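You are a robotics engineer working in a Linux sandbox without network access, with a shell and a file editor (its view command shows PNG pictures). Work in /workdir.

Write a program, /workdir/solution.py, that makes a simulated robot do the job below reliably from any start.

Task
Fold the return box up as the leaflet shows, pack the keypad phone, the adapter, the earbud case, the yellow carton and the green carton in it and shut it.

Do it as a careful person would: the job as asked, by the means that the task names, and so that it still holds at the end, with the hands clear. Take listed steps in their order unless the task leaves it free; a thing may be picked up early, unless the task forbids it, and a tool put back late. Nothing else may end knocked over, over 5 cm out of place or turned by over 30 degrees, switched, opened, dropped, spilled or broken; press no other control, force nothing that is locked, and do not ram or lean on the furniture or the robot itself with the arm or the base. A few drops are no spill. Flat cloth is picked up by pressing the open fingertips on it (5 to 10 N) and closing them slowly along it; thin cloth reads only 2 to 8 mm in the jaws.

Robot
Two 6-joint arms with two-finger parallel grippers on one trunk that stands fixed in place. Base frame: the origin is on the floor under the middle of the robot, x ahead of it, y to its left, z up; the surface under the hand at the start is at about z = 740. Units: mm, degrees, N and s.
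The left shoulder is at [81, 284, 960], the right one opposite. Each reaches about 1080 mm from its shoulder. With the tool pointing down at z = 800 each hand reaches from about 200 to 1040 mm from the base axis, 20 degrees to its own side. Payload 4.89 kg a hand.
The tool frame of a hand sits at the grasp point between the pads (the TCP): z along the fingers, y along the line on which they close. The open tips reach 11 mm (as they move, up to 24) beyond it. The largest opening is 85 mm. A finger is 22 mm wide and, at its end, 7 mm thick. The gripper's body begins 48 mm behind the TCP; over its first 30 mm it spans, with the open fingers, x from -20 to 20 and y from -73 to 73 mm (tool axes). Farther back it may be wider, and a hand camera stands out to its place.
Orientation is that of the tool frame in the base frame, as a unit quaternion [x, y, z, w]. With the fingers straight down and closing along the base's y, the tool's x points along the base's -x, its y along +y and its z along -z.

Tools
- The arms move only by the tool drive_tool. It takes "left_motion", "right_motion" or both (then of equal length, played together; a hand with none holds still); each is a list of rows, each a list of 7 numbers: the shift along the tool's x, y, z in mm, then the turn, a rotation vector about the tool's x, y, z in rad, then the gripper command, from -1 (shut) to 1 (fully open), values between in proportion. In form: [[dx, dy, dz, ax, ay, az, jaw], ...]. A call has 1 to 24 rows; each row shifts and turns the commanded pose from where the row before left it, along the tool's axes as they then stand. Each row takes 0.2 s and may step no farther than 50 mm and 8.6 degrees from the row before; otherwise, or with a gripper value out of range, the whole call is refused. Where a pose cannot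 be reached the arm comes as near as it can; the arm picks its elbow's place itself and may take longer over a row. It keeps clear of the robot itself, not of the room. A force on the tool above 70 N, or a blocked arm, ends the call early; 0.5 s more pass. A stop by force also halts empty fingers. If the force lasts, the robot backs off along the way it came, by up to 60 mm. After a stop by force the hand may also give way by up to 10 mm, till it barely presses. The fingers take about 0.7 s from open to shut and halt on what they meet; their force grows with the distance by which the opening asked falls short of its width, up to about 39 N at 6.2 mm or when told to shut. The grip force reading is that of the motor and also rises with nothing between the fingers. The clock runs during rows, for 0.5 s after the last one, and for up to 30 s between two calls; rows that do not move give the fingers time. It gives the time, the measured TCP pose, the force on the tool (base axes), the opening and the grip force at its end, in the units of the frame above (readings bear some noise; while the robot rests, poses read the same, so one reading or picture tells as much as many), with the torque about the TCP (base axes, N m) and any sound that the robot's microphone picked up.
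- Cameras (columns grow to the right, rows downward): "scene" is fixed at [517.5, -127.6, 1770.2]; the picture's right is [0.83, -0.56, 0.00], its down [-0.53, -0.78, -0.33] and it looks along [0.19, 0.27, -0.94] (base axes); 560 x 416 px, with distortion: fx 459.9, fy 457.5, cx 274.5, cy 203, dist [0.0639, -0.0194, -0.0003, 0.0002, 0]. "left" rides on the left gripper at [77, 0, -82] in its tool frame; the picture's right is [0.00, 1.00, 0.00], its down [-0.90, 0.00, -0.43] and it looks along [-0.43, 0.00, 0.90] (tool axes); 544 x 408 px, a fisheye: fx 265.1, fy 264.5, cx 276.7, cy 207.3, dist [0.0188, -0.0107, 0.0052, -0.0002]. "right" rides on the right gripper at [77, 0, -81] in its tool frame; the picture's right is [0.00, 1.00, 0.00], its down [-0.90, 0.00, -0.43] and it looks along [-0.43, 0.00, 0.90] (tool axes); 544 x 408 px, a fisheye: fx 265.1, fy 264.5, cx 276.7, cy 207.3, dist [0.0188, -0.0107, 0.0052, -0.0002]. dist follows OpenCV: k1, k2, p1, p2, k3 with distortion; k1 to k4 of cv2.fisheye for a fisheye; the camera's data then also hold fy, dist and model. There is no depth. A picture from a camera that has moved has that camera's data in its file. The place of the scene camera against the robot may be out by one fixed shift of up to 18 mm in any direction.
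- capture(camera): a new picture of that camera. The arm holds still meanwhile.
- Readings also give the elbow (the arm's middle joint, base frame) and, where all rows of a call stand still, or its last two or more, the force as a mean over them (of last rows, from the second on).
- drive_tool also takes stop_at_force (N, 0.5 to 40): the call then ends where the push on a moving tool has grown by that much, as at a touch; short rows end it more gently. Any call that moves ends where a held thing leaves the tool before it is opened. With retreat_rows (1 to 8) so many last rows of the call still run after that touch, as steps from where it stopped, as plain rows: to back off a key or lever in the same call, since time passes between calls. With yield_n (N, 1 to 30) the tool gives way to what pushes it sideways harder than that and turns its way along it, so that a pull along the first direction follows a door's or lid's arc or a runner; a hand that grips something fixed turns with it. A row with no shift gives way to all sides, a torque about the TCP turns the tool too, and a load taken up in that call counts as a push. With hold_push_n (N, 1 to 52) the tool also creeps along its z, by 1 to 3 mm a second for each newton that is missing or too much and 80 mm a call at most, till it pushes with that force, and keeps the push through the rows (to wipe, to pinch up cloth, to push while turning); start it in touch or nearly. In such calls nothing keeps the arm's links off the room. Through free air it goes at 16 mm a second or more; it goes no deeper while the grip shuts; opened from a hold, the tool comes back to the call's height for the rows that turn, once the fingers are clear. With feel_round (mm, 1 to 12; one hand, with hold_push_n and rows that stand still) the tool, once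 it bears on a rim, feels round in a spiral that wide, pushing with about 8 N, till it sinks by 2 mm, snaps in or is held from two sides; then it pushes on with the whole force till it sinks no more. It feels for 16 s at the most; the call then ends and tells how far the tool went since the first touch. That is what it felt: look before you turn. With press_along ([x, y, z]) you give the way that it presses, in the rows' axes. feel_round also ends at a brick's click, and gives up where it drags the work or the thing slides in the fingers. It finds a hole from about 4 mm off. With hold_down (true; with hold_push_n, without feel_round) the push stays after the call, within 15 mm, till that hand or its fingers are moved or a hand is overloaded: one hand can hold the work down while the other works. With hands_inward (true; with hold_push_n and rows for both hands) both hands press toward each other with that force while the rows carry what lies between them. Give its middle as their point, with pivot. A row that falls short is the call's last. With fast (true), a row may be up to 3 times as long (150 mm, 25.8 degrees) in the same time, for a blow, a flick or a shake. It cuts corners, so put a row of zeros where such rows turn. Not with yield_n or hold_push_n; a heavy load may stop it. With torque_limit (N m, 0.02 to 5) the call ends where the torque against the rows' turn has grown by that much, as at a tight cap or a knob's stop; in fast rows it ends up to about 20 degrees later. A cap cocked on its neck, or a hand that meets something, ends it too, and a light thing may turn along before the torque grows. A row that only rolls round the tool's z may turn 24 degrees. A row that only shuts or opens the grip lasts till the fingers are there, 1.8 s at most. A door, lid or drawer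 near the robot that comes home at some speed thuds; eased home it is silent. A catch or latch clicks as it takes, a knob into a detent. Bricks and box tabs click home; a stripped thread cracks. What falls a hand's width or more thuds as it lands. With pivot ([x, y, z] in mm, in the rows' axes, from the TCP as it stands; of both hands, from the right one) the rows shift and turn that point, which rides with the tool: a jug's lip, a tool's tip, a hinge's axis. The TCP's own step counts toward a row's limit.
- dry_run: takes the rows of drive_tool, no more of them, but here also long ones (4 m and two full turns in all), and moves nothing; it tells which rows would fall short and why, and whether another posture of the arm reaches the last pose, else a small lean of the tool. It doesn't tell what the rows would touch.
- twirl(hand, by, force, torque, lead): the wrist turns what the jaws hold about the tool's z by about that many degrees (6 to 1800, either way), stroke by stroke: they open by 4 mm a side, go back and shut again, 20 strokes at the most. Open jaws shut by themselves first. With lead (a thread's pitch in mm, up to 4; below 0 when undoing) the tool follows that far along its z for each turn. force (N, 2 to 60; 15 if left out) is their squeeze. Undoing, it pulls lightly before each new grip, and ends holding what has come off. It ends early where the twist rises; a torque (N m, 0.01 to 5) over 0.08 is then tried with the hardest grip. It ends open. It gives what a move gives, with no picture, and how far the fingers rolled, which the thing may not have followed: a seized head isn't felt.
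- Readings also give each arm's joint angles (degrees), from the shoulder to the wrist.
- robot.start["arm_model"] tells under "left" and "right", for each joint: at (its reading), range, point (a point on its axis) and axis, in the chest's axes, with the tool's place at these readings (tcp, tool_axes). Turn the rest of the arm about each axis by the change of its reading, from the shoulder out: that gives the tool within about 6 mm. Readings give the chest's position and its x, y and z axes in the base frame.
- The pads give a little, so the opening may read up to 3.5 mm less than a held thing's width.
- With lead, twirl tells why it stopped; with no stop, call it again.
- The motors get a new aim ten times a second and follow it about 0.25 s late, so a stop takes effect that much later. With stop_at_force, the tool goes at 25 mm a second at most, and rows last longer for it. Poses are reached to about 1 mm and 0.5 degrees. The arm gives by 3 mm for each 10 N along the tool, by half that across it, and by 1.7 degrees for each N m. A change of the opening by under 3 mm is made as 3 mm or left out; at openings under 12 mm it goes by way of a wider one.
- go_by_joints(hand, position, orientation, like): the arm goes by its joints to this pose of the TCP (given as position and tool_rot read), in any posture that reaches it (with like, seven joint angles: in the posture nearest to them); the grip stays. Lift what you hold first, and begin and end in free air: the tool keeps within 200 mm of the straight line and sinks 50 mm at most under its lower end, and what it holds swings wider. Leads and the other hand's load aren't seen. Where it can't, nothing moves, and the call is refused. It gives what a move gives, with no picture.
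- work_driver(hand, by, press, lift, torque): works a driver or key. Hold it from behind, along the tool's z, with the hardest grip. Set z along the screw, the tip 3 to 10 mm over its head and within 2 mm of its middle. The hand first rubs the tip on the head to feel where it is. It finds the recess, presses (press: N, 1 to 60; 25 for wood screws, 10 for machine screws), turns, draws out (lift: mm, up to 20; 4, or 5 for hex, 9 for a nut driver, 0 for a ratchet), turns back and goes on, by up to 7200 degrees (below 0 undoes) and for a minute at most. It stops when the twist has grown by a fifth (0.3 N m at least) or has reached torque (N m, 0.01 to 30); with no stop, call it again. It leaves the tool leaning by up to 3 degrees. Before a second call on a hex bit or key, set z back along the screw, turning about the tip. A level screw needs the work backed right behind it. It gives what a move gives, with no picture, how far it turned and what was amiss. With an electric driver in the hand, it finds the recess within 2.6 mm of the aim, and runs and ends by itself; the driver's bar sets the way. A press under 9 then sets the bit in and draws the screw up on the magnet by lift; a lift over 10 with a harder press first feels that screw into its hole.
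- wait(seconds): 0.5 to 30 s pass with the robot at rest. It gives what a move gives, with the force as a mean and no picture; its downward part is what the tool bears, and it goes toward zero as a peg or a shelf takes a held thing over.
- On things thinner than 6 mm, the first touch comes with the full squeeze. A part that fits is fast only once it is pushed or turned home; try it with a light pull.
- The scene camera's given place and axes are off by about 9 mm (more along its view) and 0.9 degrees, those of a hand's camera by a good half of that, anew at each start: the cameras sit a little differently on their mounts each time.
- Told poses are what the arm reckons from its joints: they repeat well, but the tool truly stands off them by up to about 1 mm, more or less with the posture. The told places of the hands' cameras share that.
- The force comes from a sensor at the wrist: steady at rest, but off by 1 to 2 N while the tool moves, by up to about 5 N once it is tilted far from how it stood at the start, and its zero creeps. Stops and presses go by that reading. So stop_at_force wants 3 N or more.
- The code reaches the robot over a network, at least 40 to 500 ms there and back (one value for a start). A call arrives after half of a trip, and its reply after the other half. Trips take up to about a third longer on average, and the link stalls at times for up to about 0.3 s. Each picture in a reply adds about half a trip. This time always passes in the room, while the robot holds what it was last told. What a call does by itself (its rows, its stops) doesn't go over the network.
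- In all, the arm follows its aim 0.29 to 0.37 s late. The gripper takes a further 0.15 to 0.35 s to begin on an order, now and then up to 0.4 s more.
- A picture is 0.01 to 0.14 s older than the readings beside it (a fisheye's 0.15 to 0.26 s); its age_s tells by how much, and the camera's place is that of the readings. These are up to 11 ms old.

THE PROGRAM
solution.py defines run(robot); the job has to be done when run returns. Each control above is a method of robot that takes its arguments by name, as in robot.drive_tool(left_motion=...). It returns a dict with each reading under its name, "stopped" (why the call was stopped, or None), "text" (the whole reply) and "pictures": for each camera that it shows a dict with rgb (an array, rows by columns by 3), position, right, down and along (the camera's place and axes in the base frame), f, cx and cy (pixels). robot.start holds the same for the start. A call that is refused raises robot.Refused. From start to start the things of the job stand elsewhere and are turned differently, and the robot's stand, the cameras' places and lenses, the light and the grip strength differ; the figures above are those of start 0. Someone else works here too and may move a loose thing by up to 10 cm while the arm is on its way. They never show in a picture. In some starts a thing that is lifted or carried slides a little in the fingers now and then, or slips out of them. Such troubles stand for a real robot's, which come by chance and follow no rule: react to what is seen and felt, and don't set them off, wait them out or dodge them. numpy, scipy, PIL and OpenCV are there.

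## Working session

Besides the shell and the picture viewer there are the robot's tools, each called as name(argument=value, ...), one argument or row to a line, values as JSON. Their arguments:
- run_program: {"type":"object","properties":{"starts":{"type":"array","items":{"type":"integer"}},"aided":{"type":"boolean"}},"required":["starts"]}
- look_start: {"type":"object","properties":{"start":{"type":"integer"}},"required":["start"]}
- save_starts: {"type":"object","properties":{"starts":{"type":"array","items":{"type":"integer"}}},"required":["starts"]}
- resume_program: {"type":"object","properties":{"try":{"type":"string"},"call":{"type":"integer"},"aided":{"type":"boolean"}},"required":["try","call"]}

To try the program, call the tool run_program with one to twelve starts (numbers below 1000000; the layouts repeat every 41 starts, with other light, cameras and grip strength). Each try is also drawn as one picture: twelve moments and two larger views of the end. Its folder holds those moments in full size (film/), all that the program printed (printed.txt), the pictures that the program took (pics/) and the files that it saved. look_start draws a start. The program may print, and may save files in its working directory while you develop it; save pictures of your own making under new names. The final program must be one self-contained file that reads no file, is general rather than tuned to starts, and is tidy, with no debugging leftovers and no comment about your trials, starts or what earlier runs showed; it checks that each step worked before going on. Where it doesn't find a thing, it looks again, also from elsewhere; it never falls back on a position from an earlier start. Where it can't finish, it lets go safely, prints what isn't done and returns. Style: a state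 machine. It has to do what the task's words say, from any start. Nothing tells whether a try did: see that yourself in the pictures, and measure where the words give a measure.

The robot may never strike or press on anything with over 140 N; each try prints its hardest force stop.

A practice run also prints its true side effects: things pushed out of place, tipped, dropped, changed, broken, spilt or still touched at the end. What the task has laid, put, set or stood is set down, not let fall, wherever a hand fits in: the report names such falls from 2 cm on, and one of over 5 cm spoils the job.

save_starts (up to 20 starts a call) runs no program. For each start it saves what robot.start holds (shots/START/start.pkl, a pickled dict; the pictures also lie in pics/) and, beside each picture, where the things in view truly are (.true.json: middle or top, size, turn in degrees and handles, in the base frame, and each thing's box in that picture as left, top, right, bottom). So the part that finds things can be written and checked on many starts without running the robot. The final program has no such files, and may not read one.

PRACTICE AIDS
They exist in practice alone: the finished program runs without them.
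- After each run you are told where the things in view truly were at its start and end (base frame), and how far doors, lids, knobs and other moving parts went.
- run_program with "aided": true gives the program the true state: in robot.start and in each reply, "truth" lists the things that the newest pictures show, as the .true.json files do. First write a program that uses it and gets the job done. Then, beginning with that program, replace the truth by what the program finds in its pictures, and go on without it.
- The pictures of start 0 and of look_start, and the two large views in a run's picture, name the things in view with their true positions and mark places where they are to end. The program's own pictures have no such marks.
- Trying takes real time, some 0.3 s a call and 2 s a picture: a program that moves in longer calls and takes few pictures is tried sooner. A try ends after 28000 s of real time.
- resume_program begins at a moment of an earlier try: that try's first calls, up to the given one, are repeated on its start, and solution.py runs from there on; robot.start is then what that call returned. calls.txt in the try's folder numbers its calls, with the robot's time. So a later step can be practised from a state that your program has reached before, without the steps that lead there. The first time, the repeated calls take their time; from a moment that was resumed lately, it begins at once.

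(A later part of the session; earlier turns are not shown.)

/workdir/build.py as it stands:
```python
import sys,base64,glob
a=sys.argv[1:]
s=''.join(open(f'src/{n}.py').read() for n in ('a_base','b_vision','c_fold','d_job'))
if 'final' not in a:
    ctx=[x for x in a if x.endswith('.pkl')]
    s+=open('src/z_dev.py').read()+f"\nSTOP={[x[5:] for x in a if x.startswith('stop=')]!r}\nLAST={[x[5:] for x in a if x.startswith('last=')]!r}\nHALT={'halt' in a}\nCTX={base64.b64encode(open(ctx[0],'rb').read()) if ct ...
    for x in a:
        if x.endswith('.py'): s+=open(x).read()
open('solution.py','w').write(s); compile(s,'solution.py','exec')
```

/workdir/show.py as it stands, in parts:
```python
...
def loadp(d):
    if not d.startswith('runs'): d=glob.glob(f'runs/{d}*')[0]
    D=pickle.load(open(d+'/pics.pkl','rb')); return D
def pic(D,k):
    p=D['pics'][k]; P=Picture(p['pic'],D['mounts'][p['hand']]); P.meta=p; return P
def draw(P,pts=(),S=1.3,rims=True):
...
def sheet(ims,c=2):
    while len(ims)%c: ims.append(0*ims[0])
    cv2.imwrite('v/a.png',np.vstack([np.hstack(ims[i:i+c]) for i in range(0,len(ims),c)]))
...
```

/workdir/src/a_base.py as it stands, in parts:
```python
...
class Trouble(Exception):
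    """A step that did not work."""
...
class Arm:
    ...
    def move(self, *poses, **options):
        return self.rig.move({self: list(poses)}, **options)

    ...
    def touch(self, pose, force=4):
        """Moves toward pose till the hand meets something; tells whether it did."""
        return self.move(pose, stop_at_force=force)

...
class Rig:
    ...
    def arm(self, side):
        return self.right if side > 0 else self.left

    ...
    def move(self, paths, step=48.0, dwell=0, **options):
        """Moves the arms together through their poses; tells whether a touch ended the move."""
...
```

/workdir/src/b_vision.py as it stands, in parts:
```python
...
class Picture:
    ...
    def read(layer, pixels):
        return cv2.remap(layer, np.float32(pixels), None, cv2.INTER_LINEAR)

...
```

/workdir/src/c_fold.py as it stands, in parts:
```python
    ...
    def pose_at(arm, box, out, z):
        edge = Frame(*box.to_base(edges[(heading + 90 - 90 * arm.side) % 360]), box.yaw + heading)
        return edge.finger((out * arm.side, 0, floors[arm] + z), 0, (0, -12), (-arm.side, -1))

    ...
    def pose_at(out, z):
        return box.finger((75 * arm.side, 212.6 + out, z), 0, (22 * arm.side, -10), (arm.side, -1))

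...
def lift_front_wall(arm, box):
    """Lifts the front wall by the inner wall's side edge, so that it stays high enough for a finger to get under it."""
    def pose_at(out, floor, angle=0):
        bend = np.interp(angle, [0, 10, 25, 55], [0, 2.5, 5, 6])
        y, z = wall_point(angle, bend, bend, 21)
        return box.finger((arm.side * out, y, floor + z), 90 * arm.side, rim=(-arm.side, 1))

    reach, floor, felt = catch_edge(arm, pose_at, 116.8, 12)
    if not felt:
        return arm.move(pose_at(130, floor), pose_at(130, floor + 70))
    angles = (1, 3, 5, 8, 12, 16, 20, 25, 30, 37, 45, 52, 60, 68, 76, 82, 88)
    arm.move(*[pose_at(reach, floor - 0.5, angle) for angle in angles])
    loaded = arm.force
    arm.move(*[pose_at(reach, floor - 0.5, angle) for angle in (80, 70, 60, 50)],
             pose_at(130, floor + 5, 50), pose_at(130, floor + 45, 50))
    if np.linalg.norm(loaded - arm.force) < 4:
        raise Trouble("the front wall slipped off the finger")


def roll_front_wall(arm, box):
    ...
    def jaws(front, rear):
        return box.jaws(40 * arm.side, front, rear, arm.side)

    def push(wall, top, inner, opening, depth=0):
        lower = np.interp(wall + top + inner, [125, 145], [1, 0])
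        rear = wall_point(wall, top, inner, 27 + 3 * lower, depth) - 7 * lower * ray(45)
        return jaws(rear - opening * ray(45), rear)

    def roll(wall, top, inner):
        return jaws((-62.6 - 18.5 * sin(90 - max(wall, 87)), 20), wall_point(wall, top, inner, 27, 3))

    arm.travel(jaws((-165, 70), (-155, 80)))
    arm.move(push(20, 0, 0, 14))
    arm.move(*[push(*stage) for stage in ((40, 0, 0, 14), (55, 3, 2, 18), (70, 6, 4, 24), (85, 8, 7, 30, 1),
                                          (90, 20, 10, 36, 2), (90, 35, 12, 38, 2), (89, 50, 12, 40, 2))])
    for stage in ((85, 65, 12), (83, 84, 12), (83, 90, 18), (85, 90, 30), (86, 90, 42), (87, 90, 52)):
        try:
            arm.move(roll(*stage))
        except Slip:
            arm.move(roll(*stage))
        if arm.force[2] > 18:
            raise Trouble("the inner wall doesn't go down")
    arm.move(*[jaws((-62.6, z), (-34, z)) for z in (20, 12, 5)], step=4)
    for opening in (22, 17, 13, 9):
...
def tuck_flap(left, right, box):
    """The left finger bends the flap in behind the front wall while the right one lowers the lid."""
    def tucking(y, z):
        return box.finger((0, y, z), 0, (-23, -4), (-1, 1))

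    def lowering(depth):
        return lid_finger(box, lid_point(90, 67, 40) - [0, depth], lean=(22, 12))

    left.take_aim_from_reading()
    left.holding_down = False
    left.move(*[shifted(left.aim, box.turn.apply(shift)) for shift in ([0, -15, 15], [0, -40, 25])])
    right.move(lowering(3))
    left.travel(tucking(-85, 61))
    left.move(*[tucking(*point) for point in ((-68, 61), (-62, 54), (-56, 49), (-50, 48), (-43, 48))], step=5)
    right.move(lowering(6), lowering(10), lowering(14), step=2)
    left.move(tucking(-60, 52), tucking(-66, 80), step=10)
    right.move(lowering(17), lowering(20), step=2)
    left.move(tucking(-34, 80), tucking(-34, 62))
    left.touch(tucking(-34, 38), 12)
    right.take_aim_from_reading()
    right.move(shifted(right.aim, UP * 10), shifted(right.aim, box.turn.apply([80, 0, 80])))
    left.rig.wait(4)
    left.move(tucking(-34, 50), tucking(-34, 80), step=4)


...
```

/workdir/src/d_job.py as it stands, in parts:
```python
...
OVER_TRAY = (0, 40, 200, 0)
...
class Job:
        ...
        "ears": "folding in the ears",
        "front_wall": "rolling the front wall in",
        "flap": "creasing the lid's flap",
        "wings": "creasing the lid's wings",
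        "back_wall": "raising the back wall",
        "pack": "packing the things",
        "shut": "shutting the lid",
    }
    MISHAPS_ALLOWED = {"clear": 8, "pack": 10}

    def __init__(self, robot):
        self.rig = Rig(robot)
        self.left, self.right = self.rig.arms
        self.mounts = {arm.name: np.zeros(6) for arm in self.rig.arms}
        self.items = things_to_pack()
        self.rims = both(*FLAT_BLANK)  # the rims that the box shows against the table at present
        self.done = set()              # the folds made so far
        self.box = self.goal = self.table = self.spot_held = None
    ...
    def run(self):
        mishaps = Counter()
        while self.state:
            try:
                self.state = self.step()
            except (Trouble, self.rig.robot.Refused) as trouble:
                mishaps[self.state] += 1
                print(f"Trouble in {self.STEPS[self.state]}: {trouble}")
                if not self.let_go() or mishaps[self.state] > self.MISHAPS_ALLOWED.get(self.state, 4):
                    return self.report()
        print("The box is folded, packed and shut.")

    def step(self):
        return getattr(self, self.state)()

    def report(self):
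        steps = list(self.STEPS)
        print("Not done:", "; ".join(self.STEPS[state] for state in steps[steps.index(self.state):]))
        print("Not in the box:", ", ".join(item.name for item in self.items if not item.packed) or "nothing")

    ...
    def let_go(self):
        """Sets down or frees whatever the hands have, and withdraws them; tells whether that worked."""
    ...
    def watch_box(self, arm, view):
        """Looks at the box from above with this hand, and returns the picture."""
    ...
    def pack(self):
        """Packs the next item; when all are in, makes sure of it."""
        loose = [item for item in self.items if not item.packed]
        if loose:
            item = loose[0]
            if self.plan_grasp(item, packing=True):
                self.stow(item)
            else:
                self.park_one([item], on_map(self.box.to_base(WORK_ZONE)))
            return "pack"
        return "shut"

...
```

```bash
cd /workdir; cat show.py; grep -n "box\[" runs/048_start1/log.txt | head -5 | cut -c1-170; awk '/=== back_wall/{c++} c==1' runs/048_start1/log.txt | head -50 | cut -c1-150 | grep -v withdraw
```

```text
import pickle,sys,glob
exec(''.join(open(f'src/{n}.py').read() for n in ('a_base','b_vision','c_fold','d_job')))
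np.set_printoptions(precision=2,suppress=True,linewidth=200)
def loadp(d):
    if not d.startswith('runs'): d=glob.glob(f'runs/{d}*')[0]
    D=pickle.load(open(d+'/pics.pkl','rb')); return D
def pic(D,k):
    p=D['pics'][k]; P=Picture(p['pic'],D['mounts'][p['hand']]); P.meta=p; return P
def draw(P,pts=(),S=1.3,rims=True):
    im=cv2.resize(P.rgb[...,::-1].astype(np.uint8),None,fx=S,fy=S,interpolation=cv2.INTER_CUBIC)
    p=P.meta
    if p['box']:
        F=Frame(*p['box'])
        if rims and p['rims']:
            O=box_outline(both(*p['rims']) if isinstance(min(p['rims']),str) else p['rims']); G,seen=fit_outline([P],O,F)
            print('pins %.1f bare %.2f seen %.2f'%(pins_down(O,seen),share_bare([P],O,G),seen.mean()),F.to_local(G.origin)[:2],G.yaw-F.yaw); F=G
            for q,s in zip(P.project(F.to_base(P.silhouette(O,F))),seen): cv2.circle(im,tuple(((q+.5)*S).astype(int)),1,(0,255,0) if s else (0,0,255),-1)
        for a in pts:
            for q in P.project(F.to_base(a.reshape(-1,3))): cv2.circle(im,tuple(((q+.5)*S).astype(int)),1,(255,0,0),-1)
    return im[::-1,::-1]
def sheet(ims,c=2):
    while len(ims)%c: ims.append(0*ims[0])
    cv2.imwrite('v/a.png',np.vstack([np.hstack(ims[i:i+c]) for i in range(0,len(ims),c)]))
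if __name__=='__main__':
    D=loadp(sys.argv[1]); sheet([draw(pic(D,int(k))) for k in sys.argv[2:]])
42:48 [74] slide_blank  l[-115.8 -45.9 25.5] F[-3.4 -0.2 0.5] w0 r[205.8 52.7 26.0] F[3.0 -0.0 0.8] w0   box[53.7 -25.3]17.0
43:49 [76] slide_blank  l[-125.0 -48.3 96.3] F[0.2 0.4 0.2] w0 r[214.1 55.0 95.2] F[0.1 0.0 -0.1] w0   box[53.7 -25.3]17.0
82:91 [146] catch_edge  l[-180.8 -0.6 93.9] F[0.2 0.5 0.1] w0   box[1.8 0.5]-0.1
83:92 [147] catch_edge  l[-179.8 -0.3 47.0] F[-0.5 -0.1 0.8] w0   box[1.8 0.5]-0.1
84:93 [149] catch_edge  l[-179.4 -0.1 23.9] F[-0.9 -0.1 2.5] w0 stopped in row  box[1.8 0.5]-0.1
=== back_wall after call 226 [407] box [624.2 1.9 740.0 -90.5]
229 [413] lift  r[21.3 159.5 103.1] F[-0.2 0.2 -1.2] w0  
230 [414] watch_box  r[-0.3 40.4 223.7] F[0.1 -0.2 -0.2] w0  
232 [414] look right27 
233 [417] hold_front_wall  r[109.9 60.2 224.0] F[-0.3 -0.2 0.1] w0  
234 [420] bear_on  l[-20.4 -75.4 109.4] F[0.3 -1.2 1.1] w0  
235 [421] bear_on  l[-20.2 -75.6 81.6] F[0.5 -1.2 1.4] w0  
236 [423] bear_on  l[-20.3 -75.5 62.1] F[1.3 -1.7 0.8] w0 stopped in row 
237 [425] hold_down  l[-19.8 -77.1 59.6] F[0.0 -6.1 18.2] w0  FW=91
238 [427] raise_back_wall  r[116.2 165.5 93.7] F[0.2 -0.4 0.4] w30  
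239 [430] raise_back_wall  r[116.0 165.8 33.9] F[-0.3 -0.2 0.0] w30  
240 [432] grip  r[116.8 166.2 34.4] F[1.7 1.4 0.4] w3  RLW=90
241 [436] raise_back_wall  r[117.5 31.4 116.5] F[4.5 6.8 1.7] w3  L=-4 RBE=90
242 [438] raise_back_wall  r[115.3 87.0 114.5] F[-0.8 -3.1 1.3] w3  L=13 RBE=87 box[-0.8 5.0]0.3
243 [439] grip  r[115.1 87.8 113.7] F[0.4 -0.6 0.0] w26   box[-0.8 5.0]0.3
244 [440] raise_back_wall  r[115.2 57.2 204.2] F[0.1 -0.9 -0.4] w26  BW=42 box[-0.8 5.0]0.3
246 [445] lift  l[-19.4 -75.1 95.9] F[1.0 -1.4 0.5] w0  FW=89 box[-0.8 6.0]0.3
=== pack after call 248 [449] box [624.0 1.2 740.0 -90.3]
249 [450] pick  r[334.1 -79.7 111.8] F[-0.2 -0.2 0.7] w58   box[-0.8 6.0]0.3
250 [450] look   box[-0.8 6.0]0.3
251 [450] look right28  box[-0.8 6.0]0.3
252 [453] pick  r[340.8 -94.0 52.2] F[-0.7 -0.1 0.0] w58   box[-0.8 6.0]0.3
253 [455] pick  r[340.7 -93.8 25.7] F[-0.4 -0.3 0.3] w58   box[-0.8 6.0]0.3
254 [457] grip  r[340.7 -93.8 26.0] F[-0.3 -0.3 0.3] w44   box[-0.8 6.0]0.3
255 [458] carry  r[340.7 -93.1 74.3] F[-0.3 -0.2 -1.2] w44   box[-0.8 6.0]0.3
256 [461] carry  r[214.5 25.0 74.3] F[-0.2 -0.5 -0.7] w44  L=0 box[-0.8 6.0]0.3
257 [463] carry  r[48.3 25.7 75.3] F[-0.2 -0.6 -0.9] w44   box[-0.8 6.0]0.3
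258 [466] carry  r[48.1 26.3 29.0] F[-0.2 -0.3 1.2] w44 stopped in row  box[-0.8 6.0]0.3
259 [468] grip  r[48.1 26.3 29.0] F[0.1 -0.5 0.4] w54   box[-0.8 6.0]0.3
260 [470] carry  r[47.8 25.8 114.0] F[-0.2 -0.4 -0.2] w54   box[-0.8 6.0]0.3
=== pack after call 260 [470] box [624.0 1.2 740.0 -90.3]
261 [472] pick  r[253.3 13.2 111.7] F[-0.2 -0.4 0.4] w51   box[-0.8 6.0]0.3
262 [472] look   box[-0.8 6.0]0.3
263 [472] look right29  box[-0.8 6.0]0.3
264 [475] pick  r[263.9 -2.3 52.9] F[-0.6 0.3 0.5] w51   box[-0.8 6.0]0.3
265 [477] pick  r[265.0 -1.9 26.5] F[-0.4 -0.3 0.6] w51   box[-0.8 6.0]0.3
266 [479] grip  r[265.1 -1.8 26.9] F[-0.5 -0.4 0.3] w37   box[-0.8 6.0]0.3
267 [480] carry  r[264.5 -1.7 75.4] F[-0.3 -0.2 -0.5] w37   box[-0.8 6.0]0.3
268 [482] carry  r[215.1 29.2 76.1] F[0.0 -0.1 -0.1] w37   box[-0.8 6.0]0.3
269 [484] carry  r[-55.2 29.0 75.7] F[0.2 -0.3 0.2] w37   box[-0.8 6.0]0.3
270 [487] carry  r[-54.7 29.5 30.2] F[0.1 0.1 0.8] w37 stopped in row  box[-0.8 6.0]0.3
271 [488] grip  r[-54.7 29.5 30.2] F[0.0 -0.3 0.2] w47   box[-0.8 6.0]0.3
272 [490] carry  r[-54.7 28.9 114.9] F[-0.4 -0.2 -0.2] w47   box[-0.8 6.0]0.3
=== pack after call 272 [490] box [624.0 1.2 740.0 -90.3]
```

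```bash
cd /workdir; cat > vk.py <<'E'
from show import *
COL=dict(table=(40,90,150),card=(170,170,170),white=(255,255,255),green=(0,200,0),yellow=(0,255,255),pink=(200,120,255),blue=(255,80,0),black=(0,0,180))
def kinds(P):
    im=np.zeros(P.rgb.shape,np.uint8)
    for k,c in COL.items(): im[P.kinds[k]>0]=c
    return im
if __name__=='__main__':
    ims=[]
    for a in sys.argv[1:]:
        r,k=a.split(':'); P=pic(loadp(r),int(k)); ims+=[draw(P,S=1.2),cv2.resize(kinds(P),None,fx=1.2,fy=1.2,interpolation=0)[::-1,::-1]]
    sheet(ims)
E
python vk.py 048_start1:33 048_start1:27
```

```text
pins 34.0 bare 0.00 seen 0.91 [-2.07  5.77] 0.48334415120341134
pins 46.0 bare 0.00 seen 0.95 [ 0.74 -0.25] 0.19082603299086998
```

View /workdir/v/a.png

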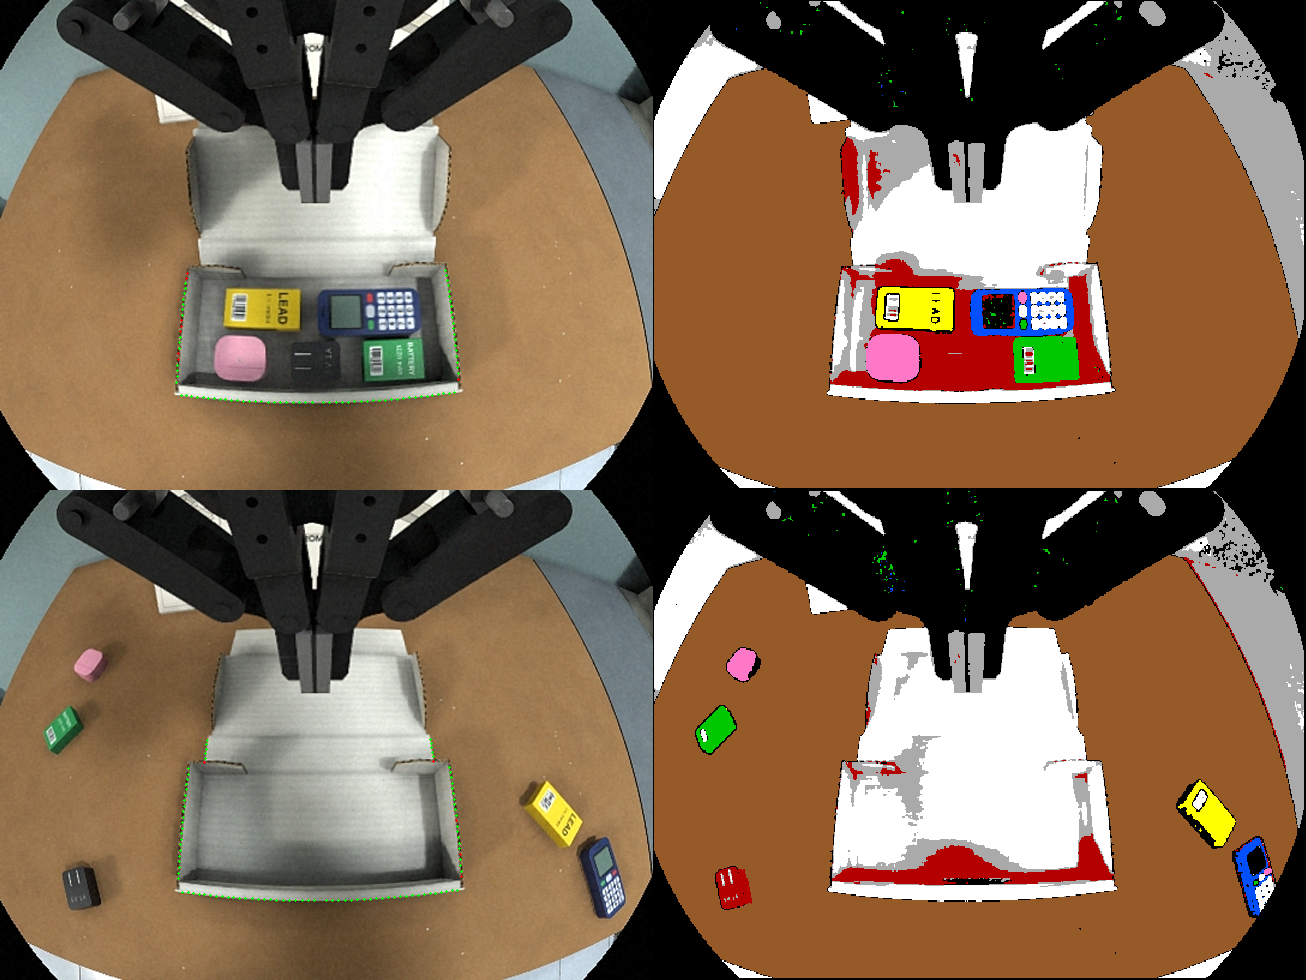

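```bash
cd /workdir; python - <<'E'
import re
def sub(f,a,b):
    s=open(f).read(); assert s.count(a)==1,(f,a,s.count(a)); open(f,'w').write(s.replace(a,b))
c='src/c_fold.py'; d='src/d_job.py'
sub(c,'''    arm.move(*[pose_at(reach, floor - 0.5, angle) for angle in angles])
    loaded = arm.force
    arm.move(*[pose_at(reach, floor - 0.5, angle) for angle in (80, 70, 60, 50)],
             pose_at(130, floor + 5, 50), pose_at(130, floor + 45, 50))
    if np.linalg.norm(loaded - arm.force) < 4:
        raise Trouble("the front wall slipped off the finger")
''','''    arm.move(*[pose_at(reach - min(angle, 20) / 20, floor - 0.5, angle) for angle in (*angles, 80, 70, 60, 50)],
             pose_at(130, floor + 5, 50), pose_at(130, floor + 45, 50))
''')
sub(c,'''    arm.move(push(20, 0, 0, 14))
    arm.move(*[push(*stage) for stage in ((40, 0, 0, 14), (55, 3, 2, 18), (70, 6, 4, 24), (85, 8, 7, 30, 1),
                                          (90, 20, 10, 36, 2), (90, 35, 12, 38, 2), (89, 50, 12, 40, 2))])
''','''    arm.move(jaws((-168, 8), (-158, 18)), push(17, 0, 0, 14))
    unloaded = arm.force
    arm.move(*[push(*stage) for stage in ((30, 0, 0, 14), (42, 0, 0, 14), (55, 3, 2, 18), (70, 6, 4, 24), (85, 8, 7, 30, 1),
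                                          (90, 20, 10, 36, 2), (90, 35, 12, 38, 2), (89, 50, 12, 40, 2))])
    if np.linalg.norm(arm.force - unloaded) < 2.5:
        raise Trouble("the front wall isn't on the fingers")
''')
sub(c,'''    right.move(lowering(17), lowering(20), step=2)
    left.move(tucking(-34, 80), tucking(-34, 62))
    left.touch(tucking(-34, 38), 12)
''','''    right.move(lowering(17), step=2)
    left.move(tucking(-34, 80), tucking(-34, 62))
    left.touch(tucking(-34, 42), 12)
''')
sub(d,'''    MISHAPS_ALLOWED = {"clear": 8, "pack": 10}
''','''    VISITS_ALLOWED = Counter(clear=25, steer=8, pack=22) + Counter(dict.fromkeys(STEPS, 5))
''')
sub(d,'''        mishaps = Counter()
        while self.state:
            try:
                self.state = self.step()
            except (Trouble, self.rig.robot.Refused) as trouble:
                mishaps[self.state] += 1
                print(f"Trouble in {self.STEPS[self.state]}: {trouble}")
                if not self.let_go() or mishaps[self.state] > self.MISHAPS_ALLOWED.get(self.state, 4):
                    return self.report()
''','''        visits = Counter()
        while self.state:
            visits[self.state] += 1
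            if visits[self.state] > self.VISITS_ALLOWED[self.state]:
                self.let_go()
                return self.report()
            try:
                self.state = self.step()
            except (Trouble, self.rig.robot.Refused) as trouble:
                print(f"Trouble in {self.STEPS[self.state]}: {trouble}")
                if not self.let_go():
                    return self.report()
''')
sub(d,'''        loose = [item for item in self.items if not item.packed]
        if loose:
            item = loose[0]
''','''        arm = min(self.rig.arms, key=lambda arm: np.linalg.norm(arm.aim.place - self.box.origin))
        self.watch_box(arm, OVER_TRAY)
        loose = [item for item in self.items if not item.packed]
        if loose:
            item = loose[0]
''')
E
python build.py
```

```text
(no output)
```

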